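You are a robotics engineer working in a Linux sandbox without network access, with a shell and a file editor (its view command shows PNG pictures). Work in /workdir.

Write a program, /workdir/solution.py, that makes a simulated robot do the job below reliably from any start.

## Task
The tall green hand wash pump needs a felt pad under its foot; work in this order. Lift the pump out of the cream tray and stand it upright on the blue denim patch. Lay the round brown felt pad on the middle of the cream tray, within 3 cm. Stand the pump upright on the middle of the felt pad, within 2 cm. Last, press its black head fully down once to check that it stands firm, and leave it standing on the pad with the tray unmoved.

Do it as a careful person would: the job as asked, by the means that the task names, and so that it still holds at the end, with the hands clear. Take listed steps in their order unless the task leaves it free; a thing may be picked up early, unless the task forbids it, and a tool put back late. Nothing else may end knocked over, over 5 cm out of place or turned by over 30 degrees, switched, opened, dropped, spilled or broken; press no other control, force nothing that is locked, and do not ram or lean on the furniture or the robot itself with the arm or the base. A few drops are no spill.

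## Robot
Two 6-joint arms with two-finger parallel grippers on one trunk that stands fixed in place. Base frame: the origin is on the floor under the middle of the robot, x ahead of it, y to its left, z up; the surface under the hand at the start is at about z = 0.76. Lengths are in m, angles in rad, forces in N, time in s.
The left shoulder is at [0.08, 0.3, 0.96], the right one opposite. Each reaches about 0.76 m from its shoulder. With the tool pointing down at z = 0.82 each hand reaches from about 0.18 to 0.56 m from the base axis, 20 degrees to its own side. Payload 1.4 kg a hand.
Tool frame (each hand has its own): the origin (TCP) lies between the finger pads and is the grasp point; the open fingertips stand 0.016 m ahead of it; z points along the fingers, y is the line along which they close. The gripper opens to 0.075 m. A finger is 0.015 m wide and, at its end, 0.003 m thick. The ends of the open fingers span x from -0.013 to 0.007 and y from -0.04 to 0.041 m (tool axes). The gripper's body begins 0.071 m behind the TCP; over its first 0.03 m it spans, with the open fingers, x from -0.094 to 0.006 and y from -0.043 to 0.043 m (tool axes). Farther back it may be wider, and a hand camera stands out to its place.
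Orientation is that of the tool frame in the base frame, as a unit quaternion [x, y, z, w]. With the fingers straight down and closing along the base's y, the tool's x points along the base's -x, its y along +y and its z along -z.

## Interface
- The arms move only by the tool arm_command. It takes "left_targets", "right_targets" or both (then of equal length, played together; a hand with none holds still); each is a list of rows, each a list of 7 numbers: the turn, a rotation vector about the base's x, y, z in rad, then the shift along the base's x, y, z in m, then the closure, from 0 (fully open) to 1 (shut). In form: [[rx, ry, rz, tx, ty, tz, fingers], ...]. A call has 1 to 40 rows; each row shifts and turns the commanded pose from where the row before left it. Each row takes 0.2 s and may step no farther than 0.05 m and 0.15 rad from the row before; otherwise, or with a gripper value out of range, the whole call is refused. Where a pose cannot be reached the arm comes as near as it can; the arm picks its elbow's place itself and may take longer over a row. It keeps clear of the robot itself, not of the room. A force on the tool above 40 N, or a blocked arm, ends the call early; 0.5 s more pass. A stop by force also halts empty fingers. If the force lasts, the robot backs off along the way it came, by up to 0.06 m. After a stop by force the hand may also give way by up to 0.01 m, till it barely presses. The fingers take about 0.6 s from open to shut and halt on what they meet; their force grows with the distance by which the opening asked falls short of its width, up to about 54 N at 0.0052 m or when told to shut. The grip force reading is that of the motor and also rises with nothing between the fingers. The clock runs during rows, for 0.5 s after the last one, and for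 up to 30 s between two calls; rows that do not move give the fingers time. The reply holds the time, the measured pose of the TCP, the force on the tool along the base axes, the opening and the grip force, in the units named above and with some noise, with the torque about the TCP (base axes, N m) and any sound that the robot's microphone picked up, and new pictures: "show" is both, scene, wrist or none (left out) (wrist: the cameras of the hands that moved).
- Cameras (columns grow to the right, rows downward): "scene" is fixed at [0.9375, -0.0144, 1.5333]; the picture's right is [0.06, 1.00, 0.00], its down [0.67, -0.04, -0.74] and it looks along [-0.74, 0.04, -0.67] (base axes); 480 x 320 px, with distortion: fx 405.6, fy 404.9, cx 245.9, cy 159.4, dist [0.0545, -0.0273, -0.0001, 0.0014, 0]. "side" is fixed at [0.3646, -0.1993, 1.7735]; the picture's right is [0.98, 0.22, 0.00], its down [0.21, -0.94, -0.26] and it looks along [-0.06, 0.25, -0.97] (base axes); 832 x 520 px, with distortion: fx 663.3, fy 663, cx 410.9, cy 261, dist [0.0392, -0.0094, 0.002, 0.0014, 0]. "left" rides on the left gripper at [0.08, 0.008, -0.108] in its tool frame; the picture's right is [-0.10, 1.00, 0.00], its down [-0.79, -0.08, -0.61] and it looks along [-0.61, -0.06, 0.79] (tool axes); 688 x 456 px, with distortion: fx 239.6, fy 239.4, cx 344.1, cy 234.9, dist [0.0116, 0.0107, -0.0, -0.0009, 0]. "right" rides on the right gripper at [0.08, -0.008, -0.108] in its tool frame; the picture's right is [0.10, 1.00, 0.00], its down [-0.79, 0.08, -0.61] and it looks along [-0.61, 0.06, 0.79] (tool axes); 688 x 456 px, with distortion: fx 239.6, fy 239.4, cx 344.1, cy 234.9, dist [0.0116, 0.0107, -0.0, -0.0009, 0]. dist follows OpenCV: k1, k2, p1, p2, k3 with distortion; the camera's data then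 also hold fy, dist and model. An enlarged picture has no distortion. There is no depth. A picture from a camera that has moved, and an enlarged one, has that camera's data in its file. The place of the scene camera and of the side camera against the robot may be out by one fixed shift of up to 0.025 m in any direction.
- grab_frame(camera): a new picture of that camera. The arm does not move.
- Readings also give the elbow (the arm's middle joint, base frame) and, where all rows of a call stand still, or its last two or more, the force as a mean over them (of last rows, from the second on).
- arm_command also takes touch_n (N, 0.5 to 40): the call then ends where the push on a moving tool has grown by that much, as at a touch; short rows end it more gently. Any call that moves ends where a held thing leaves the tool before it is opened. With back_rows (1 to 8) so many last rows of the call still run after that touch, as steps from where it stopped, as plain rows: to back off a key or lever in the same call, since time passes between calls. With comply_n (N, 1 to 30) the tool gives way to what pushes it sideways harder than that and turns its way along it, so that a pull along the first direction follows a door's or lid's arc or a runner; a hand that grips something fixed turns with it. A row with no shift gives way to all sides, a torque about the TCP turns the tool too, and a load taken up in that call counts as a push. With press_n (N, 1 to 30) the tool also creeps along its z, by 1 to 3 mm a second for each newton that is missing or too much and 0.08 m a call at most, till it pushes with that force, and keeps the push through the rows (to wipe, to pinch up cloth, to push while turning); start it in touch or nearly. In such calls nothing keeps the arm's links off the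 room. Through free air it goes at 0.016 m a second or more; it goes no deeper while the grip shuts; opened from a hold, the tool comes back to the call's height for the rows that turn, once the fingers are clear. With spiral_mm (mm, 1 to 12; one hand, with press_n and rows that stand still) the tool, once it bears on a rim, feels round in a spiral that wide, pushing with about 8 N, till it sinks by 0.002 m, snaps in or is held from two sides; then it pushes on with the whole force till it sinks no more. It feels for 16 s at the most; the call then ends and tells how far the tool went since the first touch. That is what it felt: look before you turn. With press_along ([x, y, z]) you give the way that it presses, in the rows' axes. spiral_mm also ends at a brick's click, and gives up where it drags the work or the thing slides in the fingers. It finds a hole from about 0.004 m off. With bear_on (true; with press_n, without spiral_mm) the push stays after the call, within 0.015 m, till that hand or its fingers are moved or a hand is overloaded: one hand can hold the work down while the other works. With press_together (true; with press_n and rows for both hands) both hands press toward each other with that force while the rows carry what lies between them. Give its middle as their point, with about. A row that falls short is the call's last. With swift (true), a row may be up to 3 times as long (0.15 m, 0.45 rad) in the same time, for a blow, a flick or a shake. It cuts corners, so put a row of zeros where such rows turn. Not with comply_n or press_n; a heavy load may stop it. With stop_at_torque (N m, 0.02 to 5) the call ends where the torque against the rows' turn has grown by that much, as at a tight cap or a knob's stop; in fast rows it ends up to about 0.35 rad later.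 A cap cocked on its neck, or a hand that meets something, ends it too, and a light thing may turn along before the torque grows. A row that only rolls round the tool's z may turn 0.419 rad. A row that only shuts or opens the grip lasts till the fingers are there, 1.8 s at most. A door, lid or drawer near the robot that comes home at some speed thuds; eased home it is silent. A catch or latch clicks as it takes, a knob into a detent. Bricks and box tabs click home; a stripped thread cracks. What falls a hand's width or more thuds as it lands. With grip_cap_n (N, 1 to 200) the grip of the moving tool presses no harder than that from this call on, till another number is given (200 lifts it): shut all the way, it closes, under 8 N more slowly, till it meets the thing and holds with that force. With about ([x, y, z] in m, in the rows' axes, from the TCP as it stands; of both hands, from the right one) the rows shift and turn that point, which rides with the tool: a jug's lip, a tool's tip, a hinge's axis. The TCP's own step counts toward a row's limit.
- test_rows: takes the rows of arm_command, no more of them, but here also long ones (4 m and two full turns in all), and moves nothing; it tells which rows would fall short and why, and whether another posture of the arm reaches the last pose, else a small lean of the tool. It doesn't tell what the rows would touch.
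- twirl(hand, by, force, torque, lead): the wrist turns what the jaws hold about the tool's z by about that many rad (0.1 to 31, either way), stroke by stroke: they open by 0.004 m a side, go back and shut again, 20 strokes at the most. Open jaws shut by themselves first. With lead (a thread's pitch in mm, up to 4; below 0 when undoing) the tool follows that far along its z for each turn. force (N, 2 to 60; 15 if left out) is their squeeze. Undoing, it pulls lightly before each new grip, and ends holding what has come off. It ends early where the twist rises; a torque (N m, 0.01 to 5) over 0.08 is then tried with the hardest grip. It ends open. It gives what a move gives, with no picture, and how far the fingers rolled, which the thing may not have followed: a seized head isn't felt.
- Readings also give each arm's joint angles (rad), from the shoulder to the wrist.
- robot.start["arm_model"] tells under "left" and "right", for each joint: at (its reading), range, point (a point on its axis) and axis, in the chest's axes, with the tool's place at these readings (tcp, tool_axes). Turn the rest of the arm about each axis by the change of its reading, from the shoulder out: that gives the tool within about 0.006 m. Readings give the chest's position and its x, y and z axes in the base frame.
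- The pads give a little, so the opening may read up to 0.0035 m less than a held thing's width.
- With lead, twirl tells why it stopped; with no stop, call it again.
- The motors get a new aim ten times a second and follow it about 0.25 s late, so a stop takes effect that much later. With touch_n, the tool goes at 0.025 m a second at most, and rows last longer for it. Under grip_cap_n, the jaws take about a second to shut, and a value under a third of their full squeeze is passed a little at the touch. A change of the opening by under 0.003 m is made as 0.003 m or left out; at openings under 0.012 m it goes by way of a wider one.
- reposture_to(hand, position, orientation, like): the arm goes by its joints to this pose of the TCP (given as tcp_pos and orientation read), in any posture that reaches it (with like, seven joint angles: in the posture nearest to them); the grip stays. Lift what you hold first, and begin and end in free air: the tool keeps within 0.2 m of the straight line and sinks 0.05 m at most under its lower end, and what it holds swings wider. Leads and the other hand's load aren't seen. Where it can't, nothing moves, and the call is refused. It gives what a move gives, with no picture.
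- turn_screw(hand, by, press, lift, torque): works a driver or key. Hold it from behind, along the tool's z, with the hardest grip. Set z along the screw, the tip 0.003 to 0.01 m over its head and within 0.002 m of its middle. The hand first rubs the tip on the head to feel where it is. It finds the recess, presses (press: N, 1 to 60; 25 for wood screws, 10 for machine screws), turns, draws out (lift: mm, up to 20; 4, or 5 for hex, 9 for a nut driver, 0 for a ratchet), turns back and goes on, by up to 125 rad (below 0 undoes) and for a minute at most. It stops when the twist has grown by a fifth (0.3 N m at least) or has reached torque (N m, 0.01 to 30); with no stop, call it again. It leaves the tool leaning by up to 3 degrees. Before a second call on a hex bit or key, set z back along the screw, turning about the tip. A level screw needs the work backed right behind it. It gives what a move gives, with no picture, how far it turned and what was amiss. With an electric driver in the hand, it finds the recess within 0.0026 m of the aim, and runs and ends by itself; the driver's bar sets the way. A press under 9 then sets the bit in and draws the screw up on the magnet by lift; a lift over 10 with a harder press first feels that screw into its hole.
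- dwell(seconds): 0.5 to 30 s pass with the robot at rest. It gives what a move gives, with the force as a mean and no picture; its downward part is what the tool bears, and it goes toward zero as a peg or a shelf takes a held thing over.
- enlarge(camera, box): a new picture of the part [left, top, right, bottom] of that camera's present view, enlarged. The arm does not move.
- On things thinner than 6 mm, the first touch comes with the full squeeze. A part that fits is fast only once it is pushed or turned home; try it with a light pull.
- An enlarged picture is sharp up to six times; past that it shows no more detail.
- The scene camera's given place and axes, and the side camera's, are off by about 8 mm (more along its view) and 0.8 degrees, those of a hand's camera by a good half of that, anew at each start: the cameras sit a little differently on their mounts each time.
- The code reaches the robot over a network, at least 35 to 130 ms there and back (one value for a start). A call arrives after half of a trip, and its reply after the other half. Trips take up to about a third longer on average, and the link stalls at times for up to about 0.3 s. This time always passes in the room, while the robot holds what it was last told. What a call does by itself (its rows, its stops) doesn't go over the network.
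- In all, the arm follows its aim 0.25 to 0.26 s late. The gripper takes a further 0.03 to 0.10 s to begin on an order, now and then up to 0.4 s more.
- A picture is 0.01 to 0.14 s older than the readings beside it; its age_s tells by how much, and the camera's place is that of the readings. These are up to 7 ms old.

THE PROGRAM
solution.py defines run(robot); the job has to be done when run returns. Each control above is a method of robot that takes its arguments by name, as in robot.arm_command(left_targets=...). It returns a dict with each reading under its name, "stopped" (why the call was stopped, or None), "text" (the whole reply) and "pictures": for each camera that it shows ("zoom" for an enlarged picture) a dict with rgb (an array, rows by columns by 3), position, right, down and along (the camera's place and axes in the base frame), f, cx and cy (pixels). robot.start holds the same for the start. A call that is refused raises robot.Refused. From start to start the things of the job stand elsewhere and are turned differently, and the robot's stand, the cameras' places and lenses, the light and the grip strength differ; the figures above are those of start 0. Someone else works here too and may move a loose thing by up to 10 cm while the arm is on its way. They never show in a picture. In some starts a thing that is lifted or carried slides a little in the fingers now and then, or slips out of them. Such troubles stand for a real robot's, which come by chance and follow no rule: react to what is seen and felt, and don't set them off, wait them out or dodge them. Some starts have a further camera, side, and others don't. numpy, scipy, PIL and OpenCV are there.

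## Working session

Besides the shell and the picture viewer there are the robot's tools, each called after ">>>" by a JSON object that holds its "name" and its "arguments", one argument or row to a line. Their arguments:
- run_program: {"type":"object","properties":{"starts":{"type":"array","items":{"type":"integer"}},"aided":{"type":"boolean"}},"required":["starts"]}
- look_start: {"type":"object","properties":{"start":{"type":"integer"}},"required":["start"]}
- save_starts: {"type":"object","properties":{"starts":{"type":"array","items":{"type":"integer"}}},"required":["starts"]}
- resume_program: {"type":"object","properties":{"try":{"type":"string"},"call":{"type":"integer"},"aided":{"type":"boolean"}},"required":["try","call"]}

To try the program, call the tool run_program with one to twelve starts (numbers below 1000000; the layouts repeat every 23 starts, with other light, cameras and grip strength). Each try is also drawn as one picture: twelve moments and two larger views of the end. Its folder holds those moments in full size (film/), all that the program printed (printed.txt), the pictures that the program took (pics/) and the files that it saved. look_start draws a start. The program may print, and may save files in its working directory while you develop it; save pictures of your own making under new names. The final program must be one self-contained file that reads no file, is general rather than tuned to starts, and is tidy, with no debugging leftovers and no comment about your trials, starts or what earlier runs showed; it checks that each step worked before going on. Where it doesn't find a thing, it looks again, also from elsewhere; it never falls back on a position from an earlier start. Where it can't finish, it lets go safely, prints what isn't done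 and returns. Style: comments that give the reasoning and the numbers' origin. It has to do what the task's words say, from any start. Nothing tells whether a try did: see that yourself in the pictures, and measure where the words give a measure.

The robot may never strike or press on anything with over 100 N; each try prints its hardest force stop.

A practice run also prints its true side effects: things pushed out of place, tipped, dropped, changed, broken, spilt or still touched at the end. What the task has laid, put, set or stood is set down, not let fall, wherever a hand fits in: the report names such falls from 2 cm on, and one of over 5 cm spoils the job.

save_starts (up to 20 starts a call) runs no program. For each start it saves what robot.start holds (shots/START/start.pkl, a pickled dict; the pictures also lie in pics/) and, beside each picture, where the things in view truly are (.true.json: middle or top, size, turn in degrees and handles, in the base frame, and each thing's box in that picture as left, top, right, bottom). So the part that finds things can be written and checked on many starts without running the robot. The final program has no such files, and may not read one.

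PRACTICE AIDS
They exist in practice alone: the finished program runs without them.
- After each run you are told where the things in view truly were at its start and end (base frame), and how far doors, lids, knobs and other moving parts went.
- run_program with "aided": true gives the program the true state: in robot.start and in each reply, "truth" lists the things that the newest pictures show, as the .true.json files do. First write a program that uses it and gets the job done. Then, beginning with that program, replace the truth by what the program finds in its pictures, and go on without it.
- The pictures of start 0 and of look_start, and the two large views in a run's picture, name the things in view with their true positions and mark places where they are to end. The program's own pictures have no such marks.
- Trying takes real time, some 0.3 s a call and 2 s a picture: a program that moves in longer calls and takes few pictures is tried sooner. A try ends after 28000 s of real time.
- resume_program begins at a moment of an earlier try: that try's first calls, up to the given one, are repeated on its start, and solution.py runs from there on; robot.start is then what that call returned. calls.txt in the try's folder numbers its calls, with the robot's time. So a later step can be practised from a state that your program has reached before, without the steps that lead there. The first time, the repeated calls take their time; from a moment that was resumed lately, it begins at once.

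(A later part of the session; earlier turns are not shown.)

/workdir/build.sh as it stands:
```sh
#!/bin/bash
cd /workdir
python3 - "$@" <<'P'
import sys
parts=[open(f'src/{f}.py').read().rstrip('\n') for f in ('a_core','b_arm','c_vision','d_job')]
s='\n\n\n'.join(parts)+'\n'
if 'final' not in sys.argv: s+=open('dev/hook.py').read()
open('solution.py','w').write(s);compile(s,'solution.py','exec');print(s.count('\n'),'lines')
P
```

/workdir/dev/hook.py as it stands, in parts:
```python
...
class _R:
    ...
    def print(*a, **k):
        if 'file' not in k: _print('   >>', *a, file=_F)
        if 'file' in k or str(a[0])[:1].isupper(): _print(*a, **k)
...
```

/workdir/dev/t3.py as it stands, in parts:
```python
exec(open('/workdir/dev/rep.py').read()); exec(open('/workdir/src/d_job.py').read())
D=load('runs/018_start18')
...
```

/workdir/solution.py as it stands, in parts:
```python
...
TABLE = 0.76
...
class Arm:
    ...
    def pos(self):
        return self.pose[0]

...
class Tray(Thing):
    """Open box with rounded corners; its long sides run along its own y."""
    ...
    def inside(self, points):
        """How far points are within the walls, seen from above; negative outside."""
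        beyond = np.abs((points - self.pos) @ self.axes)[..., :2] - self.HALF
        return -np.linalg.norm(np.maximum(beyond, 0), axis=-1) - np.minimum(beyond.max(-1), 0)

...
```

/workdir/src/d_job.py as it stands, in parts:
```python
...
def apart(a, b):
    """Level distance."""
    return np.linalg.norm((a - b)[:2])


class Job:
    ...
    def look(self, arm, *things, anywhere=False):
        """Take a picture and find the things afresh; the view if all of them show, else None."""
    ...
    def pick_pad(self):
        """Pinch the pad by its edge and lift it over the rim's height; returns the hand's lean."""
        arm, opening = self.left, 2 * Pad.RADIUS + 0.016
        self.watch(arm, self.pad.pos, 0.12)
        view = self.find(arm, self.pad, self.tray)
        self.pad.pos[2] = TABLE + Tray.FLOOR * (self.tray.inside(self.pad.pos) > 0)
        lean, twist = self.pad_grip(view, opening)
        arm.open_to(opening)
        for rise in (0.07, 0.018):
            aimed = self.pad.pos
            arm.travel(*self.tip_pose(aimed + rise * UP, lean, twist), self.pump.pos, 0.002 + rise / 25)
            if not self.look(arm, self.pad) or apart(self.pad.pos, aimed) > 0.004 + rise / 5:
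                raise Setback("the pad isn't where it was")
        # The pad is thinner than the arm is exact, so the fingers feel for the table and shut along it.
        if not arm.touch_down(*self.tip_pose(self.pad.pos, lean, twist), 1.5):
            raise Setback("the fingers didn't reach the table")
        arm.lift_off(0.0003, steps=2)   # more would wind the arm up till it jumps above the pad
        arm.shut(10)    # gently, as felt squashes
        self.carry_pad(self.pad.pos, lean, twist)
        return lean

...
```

```bash
cd /workdir && cat src/a_core.py src/b_arm.py
```

```text
"""Put the felt pad under the hand wash pump, then try the pump on it.

The right hand moves the pump; the left hand lays the pad and presses the head.

The arms read some degrees off and the fixed cameras up to 0.025 m, while the
pump has to stand within about a centimetre of the pad's middle.  So the work
is steered by the hands' own cameras.  Outlines of the things are fitted to
each picture, which gives their places and, since they rest level on the table,
the errors of the arm's joints as well.  The arms are also soft and their force
reading is mostly friction, so a touch is told from the tool's not following,
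and forces are set by leading the joints by load over stiffness.

Lengths are in m, angles in rad, forces in N; the things' sizes are measured ones.
"""

import copy

import cv2
import numpy as np
from scipy.linalg import block_diag
from scipy.spatial.transform import Rotation

UP = np.array([0.0, 0.0, 1.0])
TABLE = 0.76
WORK_AREA = np.array([0.29, -0.42]), np.array([0.70, 0.48])     # the part of the table that the hands reach
OVERHEAD = TABLE + 0.225     # a TCP this high has fingers and camera above the standing pump


class Setback(Exception):
    """A step has gone wrong; with the hands free again it can be tried anew."""


class Undone(Setback):
    """What the step before achieved no longer holds, so the job goes back to that one."""


# Colour cues: weights on log(R, G, B), only ever compared across an edge, which
# cancels exposure and colour cast.  Then the step that counts as a full edge
# (about half of what the thing shows against wood) and how much the edge counts.
GREEN = np.array([-1.0, 1.5, -0.5, 0.15, 1.0])
PALE = np.array([-1.0, 0.0, 1.0, 0.10, 1.0])
CREAM = np.array([-0.4, 0.0, 1.0, 0.10, 1.0])
BRIGHT = np.array([0.33, 0.33, 0.33, 0.12, 1.0])
ABOVE_BLACK = np.array([0.33, 0.33, 0.33, 0.6, 1.0])    # green against the collar steps by 0.6 or more
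DARK = np.array([-0.33, -0.33, -0.33, 0.25, 1.0])
FAINT = np.array([1, 1, 1, 1, 0.3])     # factor for an edge that doesn't show from everywhere


def unit(v):
    return v / (np.linalg.norm(v, axis=-1, keepdims=True) + 1e-12)


def turn(rotvec):
    return cv2.Rodrigues(np.asarray(rotvec, float))[0]


def turn_between(start, end):
    return Rotation.from_matrix(end @ start.T).as_rotvec()


def heading(angle):
    """Level unit vector(s) at this angle from the base's x."""
    return np.stack([np.cos(angle), np.sin(angle), np.zeros_like(angle)], -1)


def tool_axes(yaw, lean):
    """Fingers down, then leant toward the heading yaw; the jaws stay level."""
    return turn([0, 0, yaw]) @ turn([0, np.pi - lean, 0])


class Chain:
    """An arm's kinematics, from the model that the robot gives at the start."""

    JOINTS = [0, 1, 3, 4, 5, 6]     # of the seven readings, the third never moves

    def __init__(self, start, side):
        model, chest = start["arm_model"][side], np.array(start["chest position"])
        self.at = np.array(model["at"])[self.JOINTS]
        self.points = np.array(model["point"])[self.JOINTS] + chest
        self.axes = unit(np.array(model["axis"])[self.JOINTS])
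        self.limits = np.array(model["range"])[self.JOINTS]
        self.tcp = np.array(model["tcp"]) + chest
        self.tool = Rotation.from_matrix(np.array(model["tool_axes"]).T).as_matrix()

    def forward(self, joints):
        """TCP, tool axes and the Jacobian (shift rows, then turn rows)."""
        frame, origin, axes, points = np.eye(3), np.zeros(3), [], []
        for axis, point, angle in zip(self.axes, self.points, joints - self.at):
            axes.append(frame @ axis)
            points.append(frame @ point + origin)
            frame = frame @ turn(axis * angle)
            origin = points[-1] - frame @ point
        tcp = frame @ self.tcp + origin
        jacobian = np.vstack([np.cross(axes, tcp - np.array(points)).T, np.array(axes).T])
        return tcp, frame @ self.tool, jacobian

    def inverse(self, pos, axes, joints):
        """Joint angles near the given ones that reach the pose."""
        for _ in range(40):
            tcp, tool, jacobian = self.forward(joints)
            miss = np.r_[pos - tcp, turn_between(tool, axes)]
            if np.abs(miss).max() < 1e-6:
                break
            step = np.linalg.solve(jacobian.T @ jacobian + 1e-5 * np.eye(6), jacobian.T @ miss)
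            joints = joints + step * min(1.0, 0.3 / np.abs(step).max())
        return joints

    def spare(self, joints):
        """How far (rad) the arm is from its nearest joint limit or an end of the elbow's use."""
        straight, folded = 0.6, 2.9     # past these the arm is at full stretch or meets itself
        return min((joints - self.limits[:, 0]).min(), (self.limits[:, 1] - joints).min(),
                   joints[2] - straight, folded - joints[2])

    def shifted(self, joints, pos, axes, change):
        """Where a pose reached at these joint angles goes when they change."""
        pos0, axes0, _ = self.forward(joints)
        pos1, axes1, _ = self.forward(joints + change)
        return pos + pos1 - pos0, axes1 @ axes0.T @ axes
class Arm:
    """One arm: what it reads, how that differs from the truth, and how to place it exactly."""

    WIDEST = 0.075
    # Motor torque (N m) per radian that a joint lags its command, from the force and joint readings.
    STIFFNESS = np.array([80, 80, 80, 10, 10, 10])
    # Friction holds each joint at least this far (rad) behind its command.
    PLAY = np.array([0.003, 0.007, 0.007, 0.006, 0.004, 0.004])
    # The tool truly lies 2 to 6 degrees from its reading, mostly owing to the wrist joints.
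    UNCALIBRATED = np.diag(np.radians([1, 1, 1, 3, 3, 3]) ** 2)

    def __init__(self, robot, side):
        self.robot, self.side, self.chain = robot, side, Chain(robot.start, side)
        self.closure = 0.0
        self.load = 0.0                     # upward force (N) that the tool is told to exert
        self.play = np.zeros(6)             # +1 or -1: the way each joint last moved
        self.mount_error = np.zeros(3)      # true less given place of the camera, in the tool's axes
        self.take_readings(robot.start)
        self.offset = np.zeros(6)           # true less read joint angles
        self.doubt, self.calibrated_at = self.UNCALIBRATED, self.joints

    def take_readings(self, reply):
        self.joints = np.array(reply[self.side + "_joint angles"])[Chain.JOINTS]
        self.read = (np.array(reply[self.side + "_tcp_pos"]),
                     Rotation.from_quat(reply[self.side + "_orientation"]).as_matrix())
        self.width = reply[self.side + "_width"]

    @property
    def pose(self):
        return self.chain.shifted(self.joints, *self.read, self.offset)

    @property
    def pos(self):
        return self.pose[0]

    def doubt_at(self, joints):
        """Covariance of the offsets; they drift by about half a degree per radian of travel."""
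        travel = min(np.abs(joints - self.calibrated_at).max(), 1.0)
        return self.doubt + np.eye(6) * (0.001 ** 2 + (0.01 * travel) ** 2)

    def adopt(self, view):
        self.offset, self.doubt, self.calibrated_at = view.offset, view.doubt, view.joints

    def view(self):
        return View(self, self.robot.grab_frame(camera=self.side)["pictures"][self.side])

    def bearing(self, point):
        """Heading from the shoulder to a point: along it the arm reaches farthest."""
        x, y, _ = point - self.chain.points[0]
        return np.arctan2(y, x)

    def spare(self, pos, axes):
        """Room (rad) that the joints have left at a pose; negative if it is out of reach."""
        joints = self.chain.inverse(pos, axes, self.joints + self.offset)
        reached = np.linalg.norm(self.chain.forward(joints)[0] - pos) < 0.001
        return self.chain.spare(joints - self.offset) if reached else -1.0

    def send(self, steps, **options):
        """Play rows; False if they fell short of a pose that is out of reach."""
        rows = [[*map(float, step), float(self.closure)] for step in steps]
        try:
            reply = self.robot.arm_command(**{self.side + "_targets": rows}, **options)
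        except self.robot.Refused as refusal:
            raise Setback(f"the {self.side} arm refused a move: {refusal}") from refusal
        self.take_readings(reply)
        if reply["stopped"]:
            self.load = 0.0     # a stop sets the command back to where the tool is
            raise Setback(f"the {self.side} arm was stopped: {reply['stopped']}")
        return not any("out of reach" in key for key in reply)

    def open_to(self, width):
        self.closure = 1 - width / self.WIDEST
        self.send(np.zeros((2, 6)))

    def shut(self, force):
        self.closure = 1.0
        self.send(np.zeros((4, 6)), grip_cap_n=force)

    def lead(self, joints):
        """How far (rad) the command has to be ahead of these joint angles to hold them."""
        return self.chain.forward(joints)[2][2] * self.load / self.STIFFNESS + self.PLAY * self.play

    def give(self):
        """Shift (m) and turn (rad) of the tool for each newton that pushes it up."""
        jacobian = self.chain.forward(self.joints)[2]
        return jacobian @ (jacobian[2] / self.STIFFNESS)

    def hardest_push(self):
        """The most (N) that it can push down here: with the tool 0.4 rad off its command it counts as blocked."""
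        return 0.36 / np.linalg.norm(self.give()[3:])

    def rows_to(self, pos, axes, pace, load):
        """Rows for one straight, eased move to a true pose, at most pace metres each.

        Rows shift the command, not the tool, so whatever else the command
        leads by is kept, and repeating a move removes what error is left.
        """
        true = self.joints + self.offset
        (now, now_axes), (model, model_axes, _) = self.pose, self.chain.forward(true)
        change = self.chain.inverse(pos + model - now, axes @ now_axes.T @ model_axes, true) - true
        start, start_axes = self.chain.shifted(self.joints, *self.read, self.lead(self.joints))
        # A joint that reverses must first cross its play.
        arriving = np.linalg.lstsq(self.chain.forward(true + change)[2],
                                   np.r_[pos - now, turn_between(now_axes, axes)], rcond=None)[0]
        self.play = np.where(np.abs(change) > 0.0015, np.sign(arriving), self.play)
        self.load = load
        end, end_axes = self.chain.shifted(self.joints, *self.read, change + self.lead(self.joints + change))
        swing, shift = turn_between(start_axes, end_axes), end - start
        count = min(38, 1 + int(1.5 * max(np.linalg.norm(shift), np.linalg.norm(swing) / 3.5) / pace))
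        time = np.linspace(0, 1, count + 1)
        shares = np.r_[np.diff(time * time * (3 - 2 * time)), 0]
        return np.outer(shares, np.r_[swing, shift])

    def move(self, pos, axes, pace=0.035, load=None):
        """One move; if it runs into something, the arm goes back to where it came from."""
        start, start_load = self.pose, self.load
        try:
            return self.send(self.rows_to(pos, axes, pace, start_load if load is None else load))
        except Setback as stop:
            if "held thing" not in str(stop):
                self.send(self.rows_to(*start, pace, start_load))
            raise

    def go(self, pos, axes, within=0.008, pace=0.035, load=None):
        """Move to a true pose and correct until the tool is within this distance of it."""
        start = self.pose
        for corrections in range(6):
            in_reach = self.move(pos, axes, pace, load)
            now, now_axes = self.pose
            miss = np.linalg.norm(pos - now)
            if not in_reach or (miss < within and np.linalg.norm(turn_between(now_axes, axes)) < 0.01 + 3 * within):
                break
            if corrections and miss > 0.016:    # friction leaves 0.013 at the most
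                self.move(*start, pace)
                raise Setback(f"something is in the {self.side} hand's way")

    def travel(self, pos, axes, pump, within=0.008):
        """Go to a pose, by way of overhead if the pump's place is near the straight way.

        Otherwise the hand stays low, clear of whatever overhangs the table.
        """
        now, now_axes = self.pose
        near = np.linalg.norm((np.linspace(now, pos, 10) - pump)[:, :2], axis=1).min() < 0.2
        if near and np.linalg.norm((pos - now)[:2]) > 0.04:
            if now[2] < OVERHEAD - 0.02:
                self.move(np.r_[now[:2], OVERHEAD], now_axes)
            if pos[2] < OVERHEAD - 0.02:
                self.move(np.r_[pos[:2], OVERHEAD], axes)
        self.go(pos, axes, within)

    def touch_down(self, pos, axes, force, below=0.015):
        """Sink onto what is at pos, or up to this far below it, and rest this force (N) on it.

        False if nothing is there.  The force reading is mostly friction at
        these loads, so the touch shows as a step that the tool doesn't follow.
        From there on only the load is raised, as further steps would bend the
        wrist and shove the thing underneath.  A tool that sinks under the
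        load was merely held up by friction.
        """
        step, load, push, sinking = 0.002, self.load, 0.0, True
        self.move(pos + 3 * step * UP, axes, 0.01)
        while sinking or push < force:
            height = self.pos[2]
            if height < pos[2] - below:
                self.load = load
                return False
            if sinking:
                if push == 0:
                    place, axes = self.pose
                push, self.load = 0.0, load
                self.move(np.r_[place[:2], height - step], axes)
            else:
                push = min(force, 2 * push + step / self.give()[2])
                self.move(*self.pose, load=load - push)
            sinking = height - self.pos[2] > step / 2
        return True

    def lift_off(self, height, load=0.0, steps=8):
        """Take the push off, then go straight up until the tool has truly risen by this much."""
        goal = self.pos[2] + height
        self.move(*self.pose, load=load)
        for _ in range(steps):
            pos, axes = self.pose
            if pos[2] < goal:
                self.move(pos + max(goal - pos[2], 0.001) * UP, axes, 0.01)
```

```bash
cd /workdir && cat src/c_vision.py
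```

```text
class View:
    """A hand camera's picture, with the camera placed as well as is known."""

    def __init__(self, arm, picture):
        self.arm, self.joints, self.read, self.width = arm, arm.joints, arm.read, arm.width
        self.rgb = cv2.GaussianBlur(np.asarray(picture["rgb"], np.float32), (0, 0), 0.7) + 12
        self.log = np.log(self.rgb)
        self.focal = np.array([picture["f"], picture.get("fy", picture["f"])])
        self.centre = np.array([picture["cx"], picture["cy"]])
        self.dist = np.array(picture.get("dist", np.zeros(5)), float)
        camera = Rotation.from_matrix(np.c_[picture["right"], picture["down"], picture["along"]])
        pos, axes = self.read
        self.mount = (np.array(picture["position"]) - pos) @ axes, axes.T @ camera.as_matrix()
        self.place(arm.offset)
        self.free = np.ones(self.rgb.shape[:2], np.float32)
        for part in Fingers.cover(self.width):
            corners = self.project(self.tcp + part @ self.tool.T)
            cv2.fillConvexPoly(self.free, cv2.convexHull(corners.clip(-9e3, 9e3).astype(np.int32)), 0)

    def place(self, offset):
        self.offset = offset
        self.tcp, self.tool = self.arm.chain.shifted(self.joints, *self.read, offset)
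        self.eye = self.tcp + self.tool @ (self.mount[0] + self.arm.mount_error)
        self.axes = self.tool @ self.mount[1]

    def project(self, points):
        seen = (points - self.eye) @ self.axes
        x, y = np.moveaxis(seen[..., :2] / np.maximum(seen[..., 2:], 1e-3), -1, 0)
        k1, k2, p1, p2, k3 = self.dist
        r2 = np.minimum(x * x + y * y, 4)       # 4 is past the picture's corners
        gain = 1 + r2 * (k1 + r2 * (k2 + r2 * k3))
        return self.centre + self.focal * np.stack(
            [x * gain + 2 * p1 * x * y + p2 * (r2 + 2 * x * x),
             y * gain + 2 * p2 * x * y + p1 * (r2 + 2 * y * y)], -1)

    @staticmethod
    def sample(image, pixels):
        """Bilinear values at any array of pixels; zero outside the picture."""
        flat = pixels.reshape(-1, 2).astype(np.float32)
        grid = np.resize(flat, (len(flat) // 1024 + 1, 1024, 2))    # remap wants a 2-D grid
        values = cv2.remap(image, grid, None, cv2.INTER_LINEAR)
        return values.reshape(-1, *image.shape[2:])[:len(flat)].reshape(pixels.shape[:-1] + image.shape[2:])

    def shows(self, pixels):
        """Whether pixels are in the picture and not behind the camera's own gripper."""
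        return self.sample(self.free, pixels) > 0.999

    def hue(self, points):
        """log(G/R) and log(B/G) at points in the room, less the table's; zero where they are hidden.

        Most of the table is bare wood, so its median takes out the colour cast.
        """
        table, pixels = self.project(table_grid(*WORK_AREA, 0.01) + TABLE * UP), self.project(points)
        wood = np.median(np.diff(self.sample(self.log, table))[self.shows(table)], 0)
        return (np.diff(self.sample(self.log, pixels)) - wood) * self.shows(pixels)[..., None]

    def denim_at(self, points):
        # Against wood, denim has at least 0.36 more blue to green, and the cream tray at most 0.23.
        return self.hue(points)[..., 1] > 0.3

    def edges(self, pixels, normals, cues, reach):
        """Look along outward normals for where the cue drops: offsets (px) and weights."""
        steps = np.arange(-reach - 3, reach + 3.1, 0.5)
        line = pixels[:, None] + steps[:, None] * normals[:, None]
        beside = normals[:, None, ::-1] * [-1.5, 1.5]
        colour = sum(self.sample(self.rgb, line + k * beside) for k in (-1, 0, 1)) / 3 + 1e-3
        # Blur mixes pixel values, so the drop is taken on those, not on their
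        # logarithm, which would shift the edge toward its darker side.
        inside = np.roll(colour, 5, 1)
        drop = ((np.roll(colour, 2, 1) - np.roll(colour, -2, 1)) / inside * cues[:, None, :3]).sum(2)
        step = (np.log(inside / np.roll(colour, -5, 1)) * cues[:, None, :3]).sum(2) / cues[:, 3:4]
        peak = (drop >= np.roll(drop, 1, 1)) & (drop > np.roll(drop, -1, 1)) & (np.abs(steps) <= reach)
        strength = np.minimum(step, 2 * drop / cues[:, 3:4]).clip(0, 3) * peak
        best = (strength * np.exp(-(steps / reach) ** 2)).argmax(1).clip(1, len(steps) - 2)
        row = np.arange(len(best))
        before, top, after = (drop[row, best + k] for k in (-1, 0, 1))
        offsets = steps[best] + 0.25 * (before - after) / np.minimum(before - 2 * top + after, -1e-9)
        return offsets.clip(-reach, reach), ((strength[row, best] - 0.3) / 0.7).clip(0, 1)


class Thing:
    """A rigid thing of known shape.  pos is the middle of its underside.

    Each kind has a MARGIN, how far either side of its outline the coarse search
    compares colours (about half its narrowest part), and ENOUGH, the share and
    number of outline points that must lie on edges for it to count as seen.
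    """

    RESTING = (0.05, 0.05, 0.0005, 0.002, 0.002, 0.2)   # slack (m, rad) of a thing on a level top

    def __init__(self, pos, axes=np.eye(3), slack=RESTING):
        self.pos, self.axes, self.slack = np.array(pos, float), axes, np.array(slack)
        self.support = 0.0      # share of the visible outline that lay on edges at the last fit
        self.points = 0         # and how many outline points that is

    def seen(self, view):
        return self.support >= self.ENOUGH[0] and self.points >= self.ENOUGH[1]

    def pieces(self, eye):
        """Curves of the outline as (points, outward directions, cue), all in the thing's axes."""
        raise NotImplementedError

    def outline(self, view):
        """Outline points in the room, their pixels, outward normals there and cues."""
        pieces = self.pieces((view.eye - self.pos) @ self.axes)
        points, along, outward = (np.vstack(part) @ self.axes.T for part in zip(*(
            (curve, unit(np.gradient(curve, axis=0)), np.broadcast_to(out, curve.shape))
            for curve, out, _ in pieces)))
        points += self.pos
        pixels = view.project(points)
        normals = unit(view.project(points + 1e-4 * along) - pixels)[:, ::-1] * [-1, 1]
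        normals *= np.sign(((view.project(points + 1e-4 * outward) - pixels) * normals).sum(1))[:, None]
        return points, pixels, normals, np.vstack([np.tile(cue, (len(curve), 1)) for curve, _, cue in pieces])

    def visible(self, view, pixels):
        return view.shows(pixels)


class Fingers(Thing):
    """The camera's own fingers, in the tool's axes."""

    # Corners (x, distance outside the gripping face, z) of the two edges that the camera sees.
    BACK = np.array([[0.006, 0.0036, 0.0133], [0.006, 0.0078, -0.0103], [0.006, 0.0227, -0.0457]])
    FACE = np.array([[-0.0042, 0.0, 0.0153], [-0.0134, 0.0, 0.0056], [-0.0522, 0.0, -0.0507]])

    def __init__(self, view):
        super().__init__(view.tcp, view.tool, (0.004, 0.004, 0.004, 0.007, 0.007, 0.007))
        self.width = view.width

    def pieces(self, eye):
        return [((np.linspace(a, b, 12)[1:-1] + [0, self.width / 2, 0]) * [1, side, 1], [0, side * out, 0], DARK)
                for side in (1, -1) for edge, out in ((self.BACK, 1), (self.FACE, -1))
                for a, b in zip(edge, edge[1:])]

    def visible(self, view, pixels):
        return np.ones(len(pixels), bool)

    @classmethod
    def skin(cls, width):
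        """Points along the fingers' edges and round the camera: what could touch a neighbour."""
        finger = np.vstack([np.linspace(a, b, 6) for edge in (cls.BACK, cls.FACE) for a, b in zip(edge, edge[1:])])
        finger += [0, width / 2, 0]
        camera = [[x, y, z] for x in (0.06, 0.1) for y in (-0.025, 0.025) for z in (-0.09, -0.125)]
        return np.vstack([finger, finger * [1, -1, 1], camera])

    @classmethod
    def cover(cls, width):
        """Point sets whose hulls hide the room: each finger with a 2 mm margin, and the body."""
        finger = np.vstack([cls.BACK + [0, 0.002, 0.005], cls.FACE - [0, 0.002, 0],
                            [[0.006, -0.002, 0.018], [0.006, 0.029, -0.055], [-0.07, -0.002, -0.075]]])
        finger += [0, width / 2, 0]
        body = [[0.006, y, z] for z in (-0.058, -0.14) for y in (-0.05, 0.05)]
        return finger, finger * [1, -1, 1], np.array(body)


class Pump(Thing):
    """Green bottle with a cone at the top, then black collar, stem and head."""

    RADIUS, SHOULDER, NECK_RADIUS, NECK, COLLAR, TOP = 0.0235, 0.1275, 0.0135, 0.139, 0.152, 0.182
    BLUR = 0.004        # its colour ends one pixel, or this many rad, inside its outline
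    MARGIN, ENOUGH = 0.008, (0.68, 25)

    def pieces(self, eye):
        toward, distance = np.arctan2(eye[1], eye[0]), np.hypot(eye[0], eye[1])
        slope = (self.NECK_RADIUS - self.RADIUS) / (self.NECK - self.SHOULDER)
        body, pieces = self.RADIUS - self.BLUR * distance, []
        for low, high, widening, count in ((0.002, self.SHOULDER, 0, 26), (self.SHOULDER, self.NECK, slope, 6)):
            height = np.linspace(low, high, count)[1:-1, None]
            radius = body + widening * (height - self.SHOULDER)
            # Sight lines graze a cone this far round from the side facing the eye.
            graze = (body + widening * (eye[2] - self.SHOULDER)) / distance
            if -0.35 < graze < 0.9:     # farther round, the collar hides the place
                for out in heading(toward + np.arccos(graze) * np.array([1, -1])):
                    pieces.append((radius * out + height * UP, out, GREEN))
        near = heading(toward + np.linspace(-1.1, 1.1, 12))
        pieces.append((body * near, -UP, GREEN))
        pieces.append((self.NECK_RADIUS * near[2:-2] + self.NECK * UP, UP, ABOVE_BLACK))
        return pieces

    def collar_shift(self, view):
        """How far up its axis the collar's top shows from where it should; None if it doesn't show.

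        For the holding hand's camera, which sees the black collar from below
        against the bright room, on both sides of the stem.
        """
        eye = (view.eye - self.pos) @ self.axes
        rim = self.NECK_RADIUS * heading(np.arctan2(eye[1], eye[0]) + np.array([-0.9, -0.7, -0.5, 0.5, 0.7, 0.9]))
        shifts = np.arange(0.008, -0.03, -0.0005)
        points = self.pos + (rim[:, None] + (self.COLLAR + shifts[:, None]) * UP) @ self.axes.T
        bright = view.sample(view.log, view.project(points)).mean((0, 2))
        drop = bright[:-6] - bright[6:]
        edges = np.flatnonzero((drop[1:-1] > 0.7) & (drop[1:-1] >= drop[:-2]) & (drop[1:-1] > drop[2:]))
        return shifts[edges[0] + 4] if len(edges) else None


class HeldPump(Pump):
    """The pump as the other hand's camera sees it: only the part below the holding fingers."""

    ENOUGH = 0.7, 22
    STANDING = (0.03, 0.03, 0.0005, 0.02, 0.02, 0.02)   # slack: the hand may tilt it by a degree or two

    def pieces(self, eye):
        return [(curve[curve[:, 2] < 0.085], out, cue) for curve, out, cue in super().pieces(eye) if curve[0, 2] < 0.02]


class Tray(Thing):
    """Open box with rounded corners; its long sides run along its own y."""

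    HALF, CORNER, RIM, WALL, FLOOR = np.array([0.0704, 0.12]), 0.016, 0.034, 0.003, 0.004
    MARGIN, ENOUGH = 0.004, (0.65, 30)

    def pieces(self, eye):
        pieces = []
        for k, out in enumerate(heading(np.arange(4) * np.pi / 2)):
            depth, length = self.HALF[k % 2], self.HALF[1 - k % 2] - self.CORNER
            side = depth * out + np.linspace(-length, length, 20)[:, None] * np.cross(UP, out)
            rim = side + self.RIM * UP
            # The whole tray is paler than wood, and its rim brighter than the wall that shows below it.
            if eye @ out > depth + 0.01:
                pieces += [(rim, out, CREAM), (side + self.FLOOR * UP, out, PALE * FAINT)]
            else:
                pieces += [(rim, out, PALE), (rim - self.WALL * (out + UP / 2), -out, BRIGHT * FAINT)]
        return pieces

    def inside(self, points):
        """How far points are within the walls, seen from above; negative outside."""
        beyond = np.abs((points - self.pos) @ self.axes)[..., :2] - self.HALF
        return -np.linalg.norm(np.maximum(beyond, 0), axis=-1) - np.minimum(beyond.max(-1), 0)

    def visible(self, view, pixels):
        # Where the outline is green or nearly black, the pump or the other hand is in front.
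        shown = view.shows(pixels)
        if not shown.any():
            return shown
        colour = view.sample(view.log, pixels)
        colour = colour - np.median(colour[shown], 0)
        return shown & (colour @ GREEN[:3] < 0.18) & (colour @ DARK[:3] < 0.9)


class Pad(Thing):
    """Flat brown disc."""

    RADIUS, HEIGHT = 0.014, 0.004
    MARGIN, ENOUGH = 0.004, (0.55, 18)

    def pieces(self, eye):
        # The outline is the lower edge on the near side and the upper edge on the far side.
        near = heading(np.arctan2(eye[1], eye[0]) + np.linspace(-1.45, 1.45, 16))
        return [(self.RADIUS * near, near, DARK), (self.HEIGHT * UP - self.RADIUS * near, -near, DARK)]

    def seen(self, view):
        # Many dark spots have such an outline, but the felt has nearly the wood's
        # hue (within 0.1 of the figures below) and is 0.6 or more darker than all round it.
        circle, top = heading(np.arange(12) * np.pi / 6), self.pos + self.HEIGHT * UP
        felt, around = top + 0.006 * circle, view.project(top + 0.023 * circle)
        brown = np.abs(np.median(view.hue(felt), 0) - [-0.05, 0.15]).max() < 0.18
        lighter = view.sample(view.log, around).mean(1) - np.median(view.sample(view.log, view.project(felt))) > 0.25
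        clear = self.support > 0.85 and self.points > 22 and (lighter | ~view.shows(around)).mean() > 0.7
        # Just ahead of the fingers a shadow may take part of its outline; beyond 0.45 m it is under 15 px wide.
        distance = np.linalg.norm(self.pos - view.eye)
        return super().seen(view) and brown and (distance < 0.23 or clear and distance < 0.45)


def fit(view, things, calibrate=False, reaches=(10, 7, 5, 3, 2, 2)):
    """Move the things' outlines onto the picture's edges, within their slack.

    With calibrate, the arm's joint offsets move too: things known to rest
    level on the table tell the camera's true tilt and height.  Returns the
    strain: how unlikely it is, given the slack, that all had to move so far.
    """
    arm, origins = view.arm, [(thing.pos, thing.axes) for thing in things]
    base = arm.offset if calibrate else view.offset
    prior = block_diag(np.linalg.inv(arm.doubt_at(view.joints)) if calibrate else 1e12 * np.eye(6),
                       *(np.diag(thing.slack ** -2.0) for thing in things))
    change, found = np.zeros(len(prior)), [None] * len(things)
    change[:6] = view.offset - base
    for reach in reaches:
        for search in (True, False, False):
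            jacobian = arm.chain.forward(view.joints + view.offset)[2]
            normal, pull = prior.copy(), -prior @ change
            for i, thing in enumerate(things):
                points, pixels, normals, cues = thing.outline(view)
                if search or len(points) != len(found[i][0]):
                    offsets, weights = view.edges(pixels, normals, cues, reach)
                    edges = pixels + offsets[:, None] * normals
                    shown = thing.visible(view, pixels) * cues[:, 4]
                    found[i] = edges, weights * shown * thing.visible(view, edges), shown
                edges, weights, shown = found[i]
                miss = ((edges - pixels) * normals).sum(1)
                slope = np.stack([((view.project(points + 1e-4 * e) - pixels) * normals).sum(1)
                                  for e in np.eye(3)], 1) / 1e-4
                rows = np.zeros((len(points), len(prior)))
                rows[:, :6] = -np.c_[slope, np.cross(points - view.tcp, slope)] @ jacobian
                rows[:, 6 * i + 6:6 * i + 12] = np.c_[slope, np.cross(points - thing.pos, slope)]
                # Cauchy weights drop edges that belong to something else.
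                trust = weights / (1 + (miss / (0.3 * reach)) ** 2)
                normal += rows.T @ (rows * trust[:, None])
                pull += rows.T @ (trust * miss)
                thing.points = shown[(weights > 0) & (np.abs(miss) < 1.2)].sum()
                thing.support = thing.points / max(shown.sum(), 1)
            change += np.linalg.solve(normal, pull)
            view.place(base + change[:6])
            for thing, (pos, axes), moved in zip(things, origins, change[6:].reshape(-1, 6)):
                thing.pos, thing.axes = pos + moved[:3], turn(moved[3:]) @ axes
    view.doubt = np.linalg.inv(normal)[:6, :6]
    return change @ prior @ change / 2


def mount_error(view):
    """How far the camera really sits from its given place on the hand, by where its own fingers show."""
    fingers = Fingers(view)
    fit(view, [fingers], reaches=(16, 12, 8, 5, 3, 2, 2))
    return (view.tcp - fingers.pos) @ view.tool


def table_grid(low, high, step):
    xs, ys = (np.arange(a, b + 1e-6, step) for a, b in zip(low, high))
    return np.stack(np.meshgrid(xs, ys, [0.0], indexing="ij"), -1)[:, :, 0]


def search(view, thing, low, high, count=4):
    """The few places between the corners low and high where the thing's outline shows best."""
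    shifts = table_grid([-0.018] * 2, [0.018] * 2, 0.004).reshape(-1, 3)
    probe, scored = copy.copy(thing), []
    for tile in table_grid(np.add(low, 0.02), np.add(high, 0.019), 0.04).reshape(-1, 3):
        probe.pos = tile + thing.pos[2] * UP
        points, pixels, normals, cues = (part[::2] for part in probe.outline(view))
        if view.shows(pixels).mean() < 0.3:
            continue
        pixels = view.project(points + shifts[:, None])
        margin = thing.MARGIN * view.focal[0] / np.linalg.norm(probe.pos - view.eye) * normals
        inside, outside = pixels - margin, pixels + margin
        step = ((view.sample(view.log, inside) - view.sample(view.log, outside)) * cues[:, :3]).sum(2)
        score = (step / cues[:, 3] / 2).clip(-1, 1) * view.shows(inside) * view.shows(outside)
        score = score @ cues[:, 4] / cues[:, 4].sum()
        scored.append((score.max(), probe.pos + shifts[score > score.max() - 0.02].mean(0)))
    places = []
    for score, pos in sorted(scored, key=lambda item: -item[0]):
        if score > 0.2 and all(np.linalg.norm(pos - other) > 0.01 for other in places):
            places.append(pos)
    return places[:count]


def locate(view, thing, low, high, known=(), calibrate=True):
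    """The thing where it fits the picture best, together with those known in it; None if nowhere."""
    offset, best = view.offset, None
    for pos in [thing.pos] + search(view, thing, low, high):
        view.place(offset)
        trial = [copy.copy(other) for other in (*known, thing)]
        trial[-1].pos = pos
        strain = fit(view, trial, calibrate)
        score = sum(other.points for other in trial) - strain
        if all(other.seen(view) for other in trial) and (best is None or score > best[0]):
            best = score, trial, view.offset, view.doubt
    if best is None:
        view.place(offset)
        return False
    _, trial, offset, view.doubt = best
    view.place(offset)
    for original, fitted in zip((*known, thing), trial):
        vars(original).update(vars(fitted))
    return True


def find_denim(view):
    """Middle of the patch's upper face; None if it doesn't show."""
    step, thickness = 0.003, 0.004
    grid = table_grid(*WORK_AREA, step) + (TABLE + thickness) * UP
    mask = cv2.morphologyEx(view.denim_at(grid).astype(np.uint8), cv2.MORPH_OPEN, np.ones((3, 3), np.uint8))
    best = None
    for outline in cv2.findContours(mask, cv2.RETR_EXTERNAL, cv2.CHAIN_APPROX_NONE)[0]:
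        # The enclosing rectangle bridges what the pump or a hand hides.
        (column, row), sides, _ = cv2.minAreaRect(outline)
        short, long = np.sort(sides) * step
        area = cv2.contourArea(outline)
        if 0.07 < short < 0.17 and 0.10 < long < 0.22 and (best is None or area > best[0]):
            best = area, grid[0, 0] + [row * step, column * step, 0]


def clutter(view, around, radius):
    """Points near a place on the table where something other than wood shows."""
    grid = table_grid(around[:2] - radius, around[:2] + radius, 0.006) + TABLE * UP
    odd = np.abs(view.hue(grid)).max(-1) > 0.45     # grain and shadow change the wood's hue by up to 0.25
    return grid[cv2.morphologyEx(odd.astype(np.uint8), cv2.MORPH_OPEN, np.ones((3, 3), np.uint8)) > 0]
```

```bash
cd /workdir && python3 -c "
import cv2,numpy as np
ims=[cv2.imread(f'runs/024_start17/{n}.jpg') for n in ('v114l','v116l','v121l','v123l')]
print([i.shape for i in ims])
cv2.imwrite('/tmp/m.png',np.vstack([np.hstack(ims[:2]),np.hstack(ims[2:])]))"
```

```text
[(912, 1376, 3), (912, 1376, 3), (912, 1376, 3), (912, 1376, 3)]
```

View /tmp/m.png

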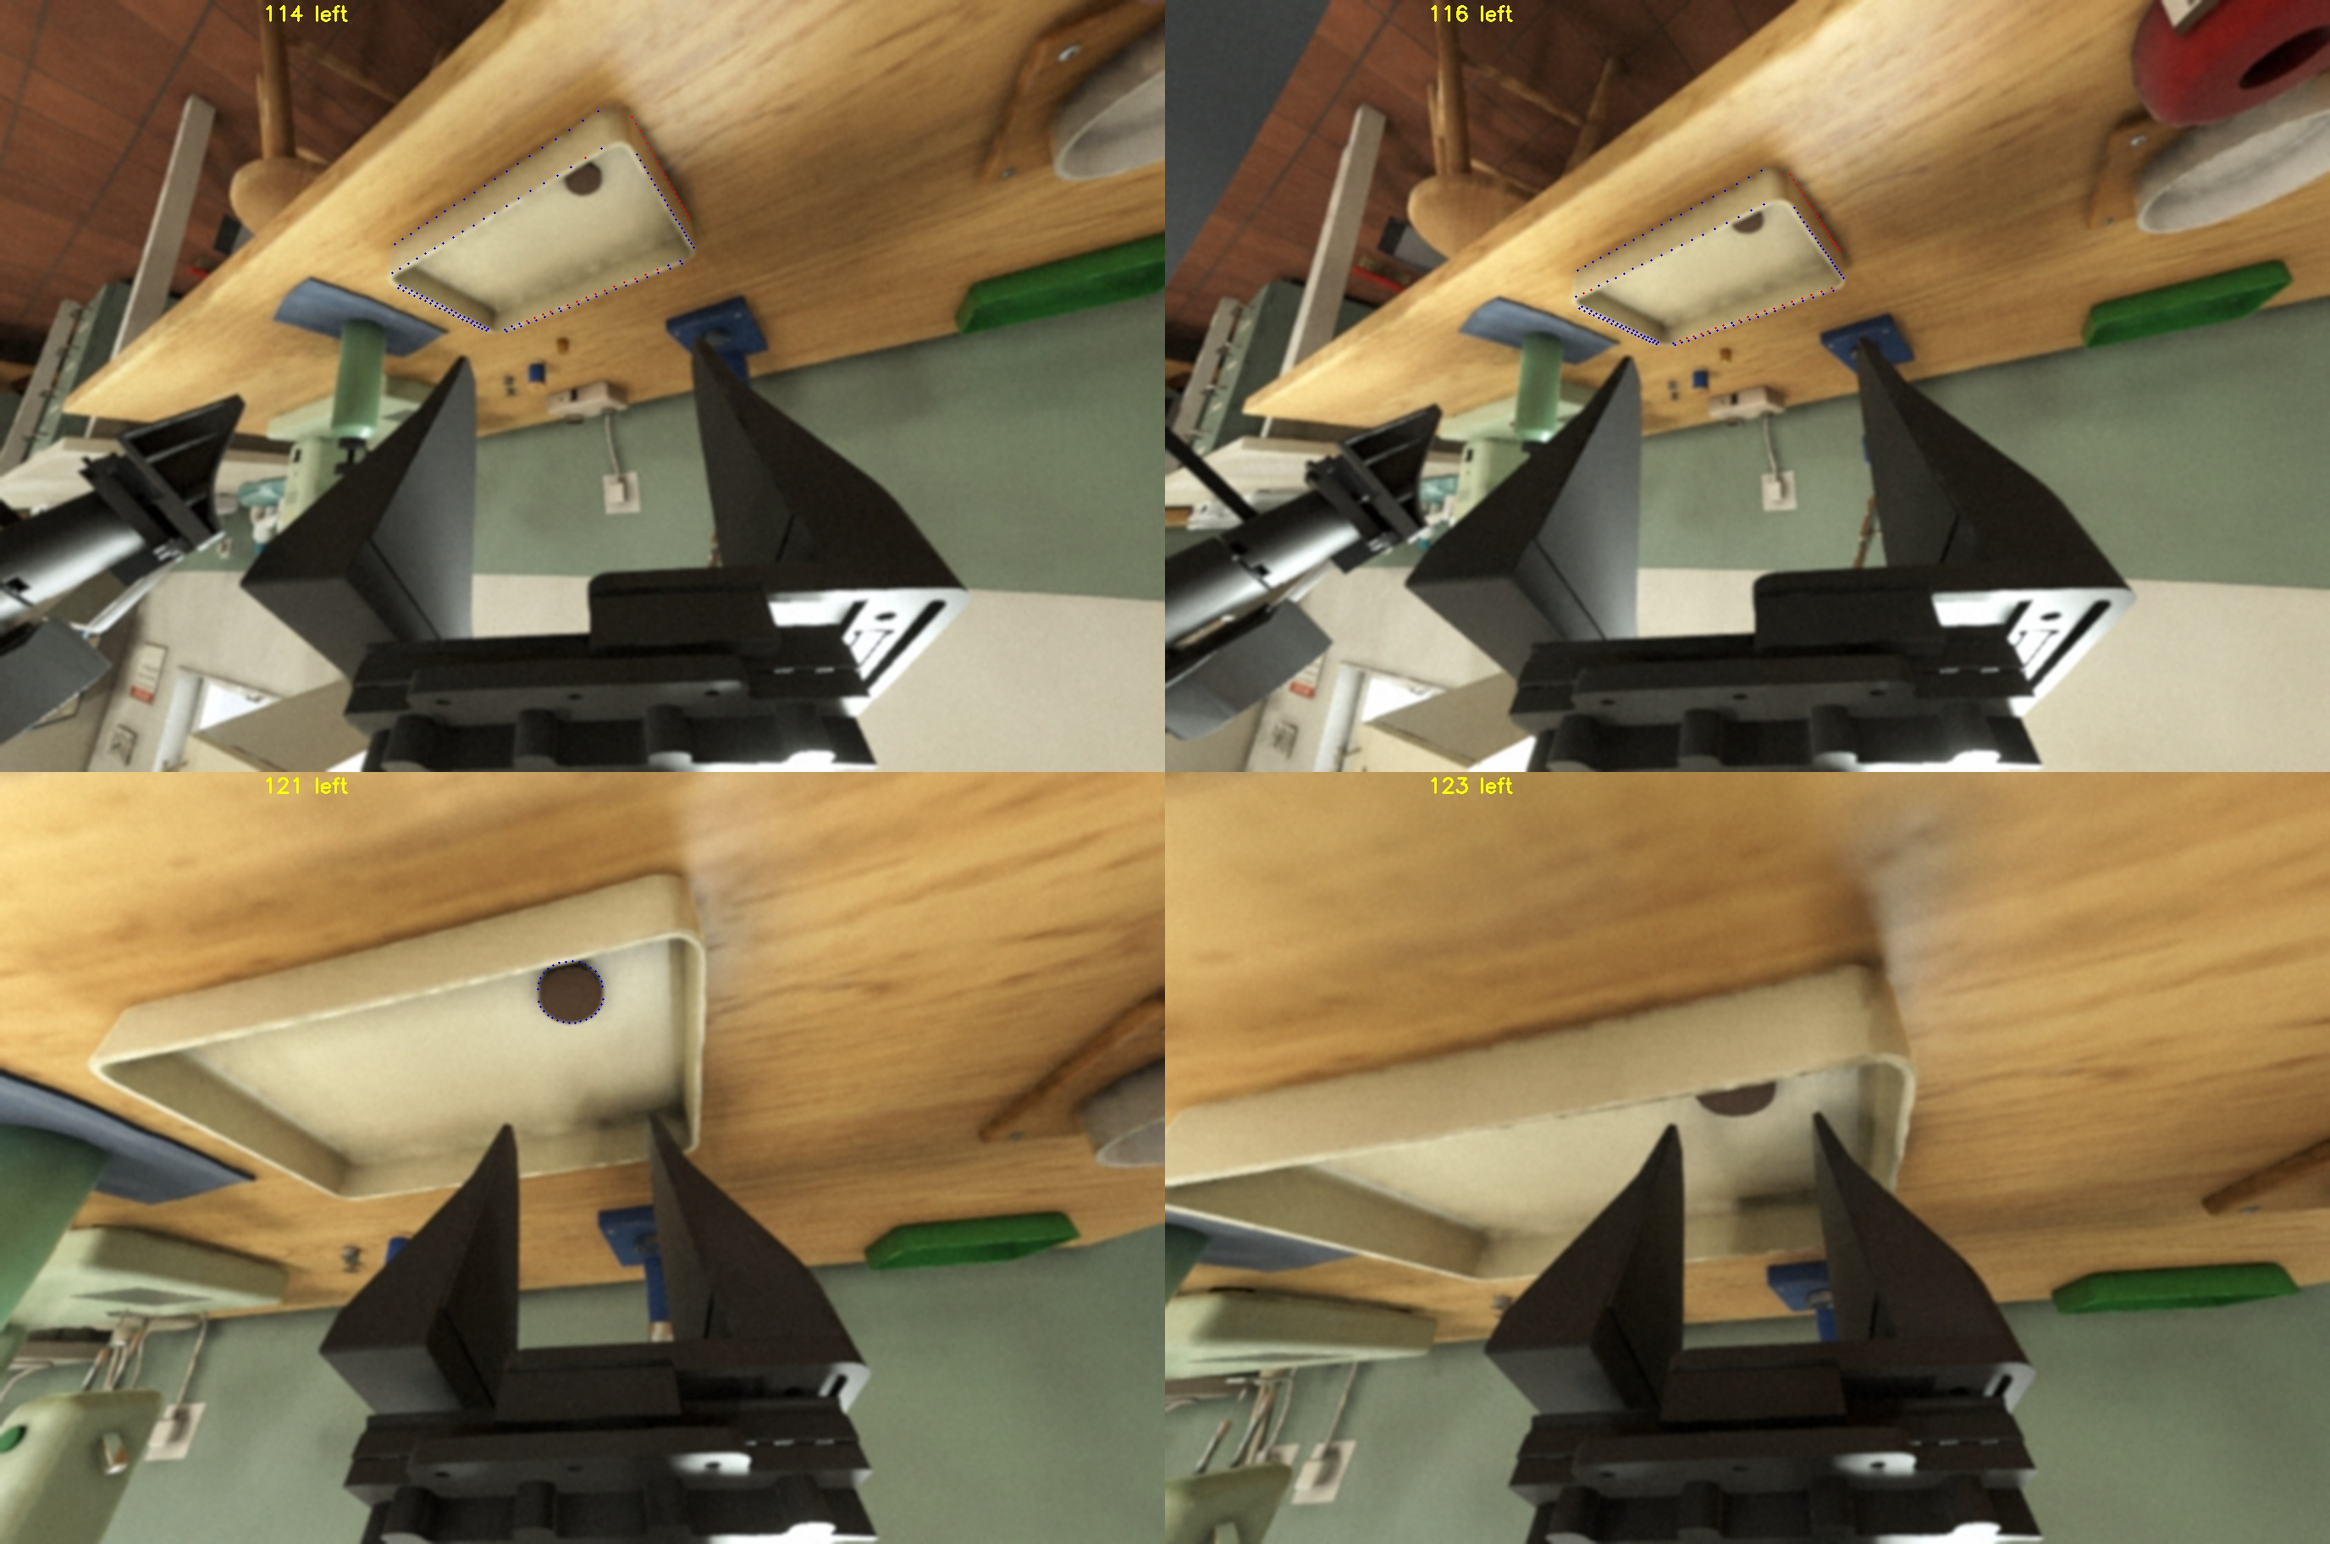

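```bash
cd /workdir && cp -r src src_v4 && python3 - <<'P'
p='src/d_job.py';s=open(p).read()
old="""        self.pad.pos[2] = TABLE + Tray.FLOOR * (self.tray.inside(self.pad.pos) > 0)
"""
new="""        in_tray = self.tray.inside(self.pad.pos) > 0
        self.pad.pos[2] = TABLE + Tray.FLOOR * in_tray
"""
assert old in s; s=s.replace(old,new)
old="""            if not self.look(arm, self.pad) or apart(self.pad.pos, aimed) > 0.004 + rise / 5:
"""
new="""            may_hide = in_tray and rise < Tray.RIM      # behind a wall; the higher look then has to do
            if not (self.look(arm, self.pad) or may_hide) or apart(self.pad.pos, aimed) > 0.004 + rise / 5:
"""
assert old in s; s=s.replace(old,new)
open(p,'w').write(s)
P
cat dev/t_offpad.py; ./build.sh && cat dev/t_offpad.py >> solution.py
```

```text
_lay = Job.lay_pad; _cnt = [0]
def _lay2(self):
    _cnt[0] += 1
    if _cnt[0] > 1: return _lay(self)
    lean = self.pick_pad()
    offs = [(0.04, 0.07), (-0.035, -0.075), (0.043, 0), (0, -0.09), (-0.04, 0.0), (-0.03, 0.07), (0.04, -0.07)]
    off = offs[np.random.default_rng().integers(len(offs))]; _print('OFF', off)
    self.carry_pad(self.tray.pos, lean); self.find(self.left, self.tray)
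    place = np.r_[self.tray.pos[:2] + off, TABLE + Tray.FLOOR]
    self.carry_pad(place, lean); self.left.open_to(0.036); self.left.open_to(0.075)
    self.watch_tray(); self.pad = Pad(np.r_[self.tray.pos[:2], TABLE + Tray.FLOOR])
Job.lay_pad = _lay2
1290 lines
```

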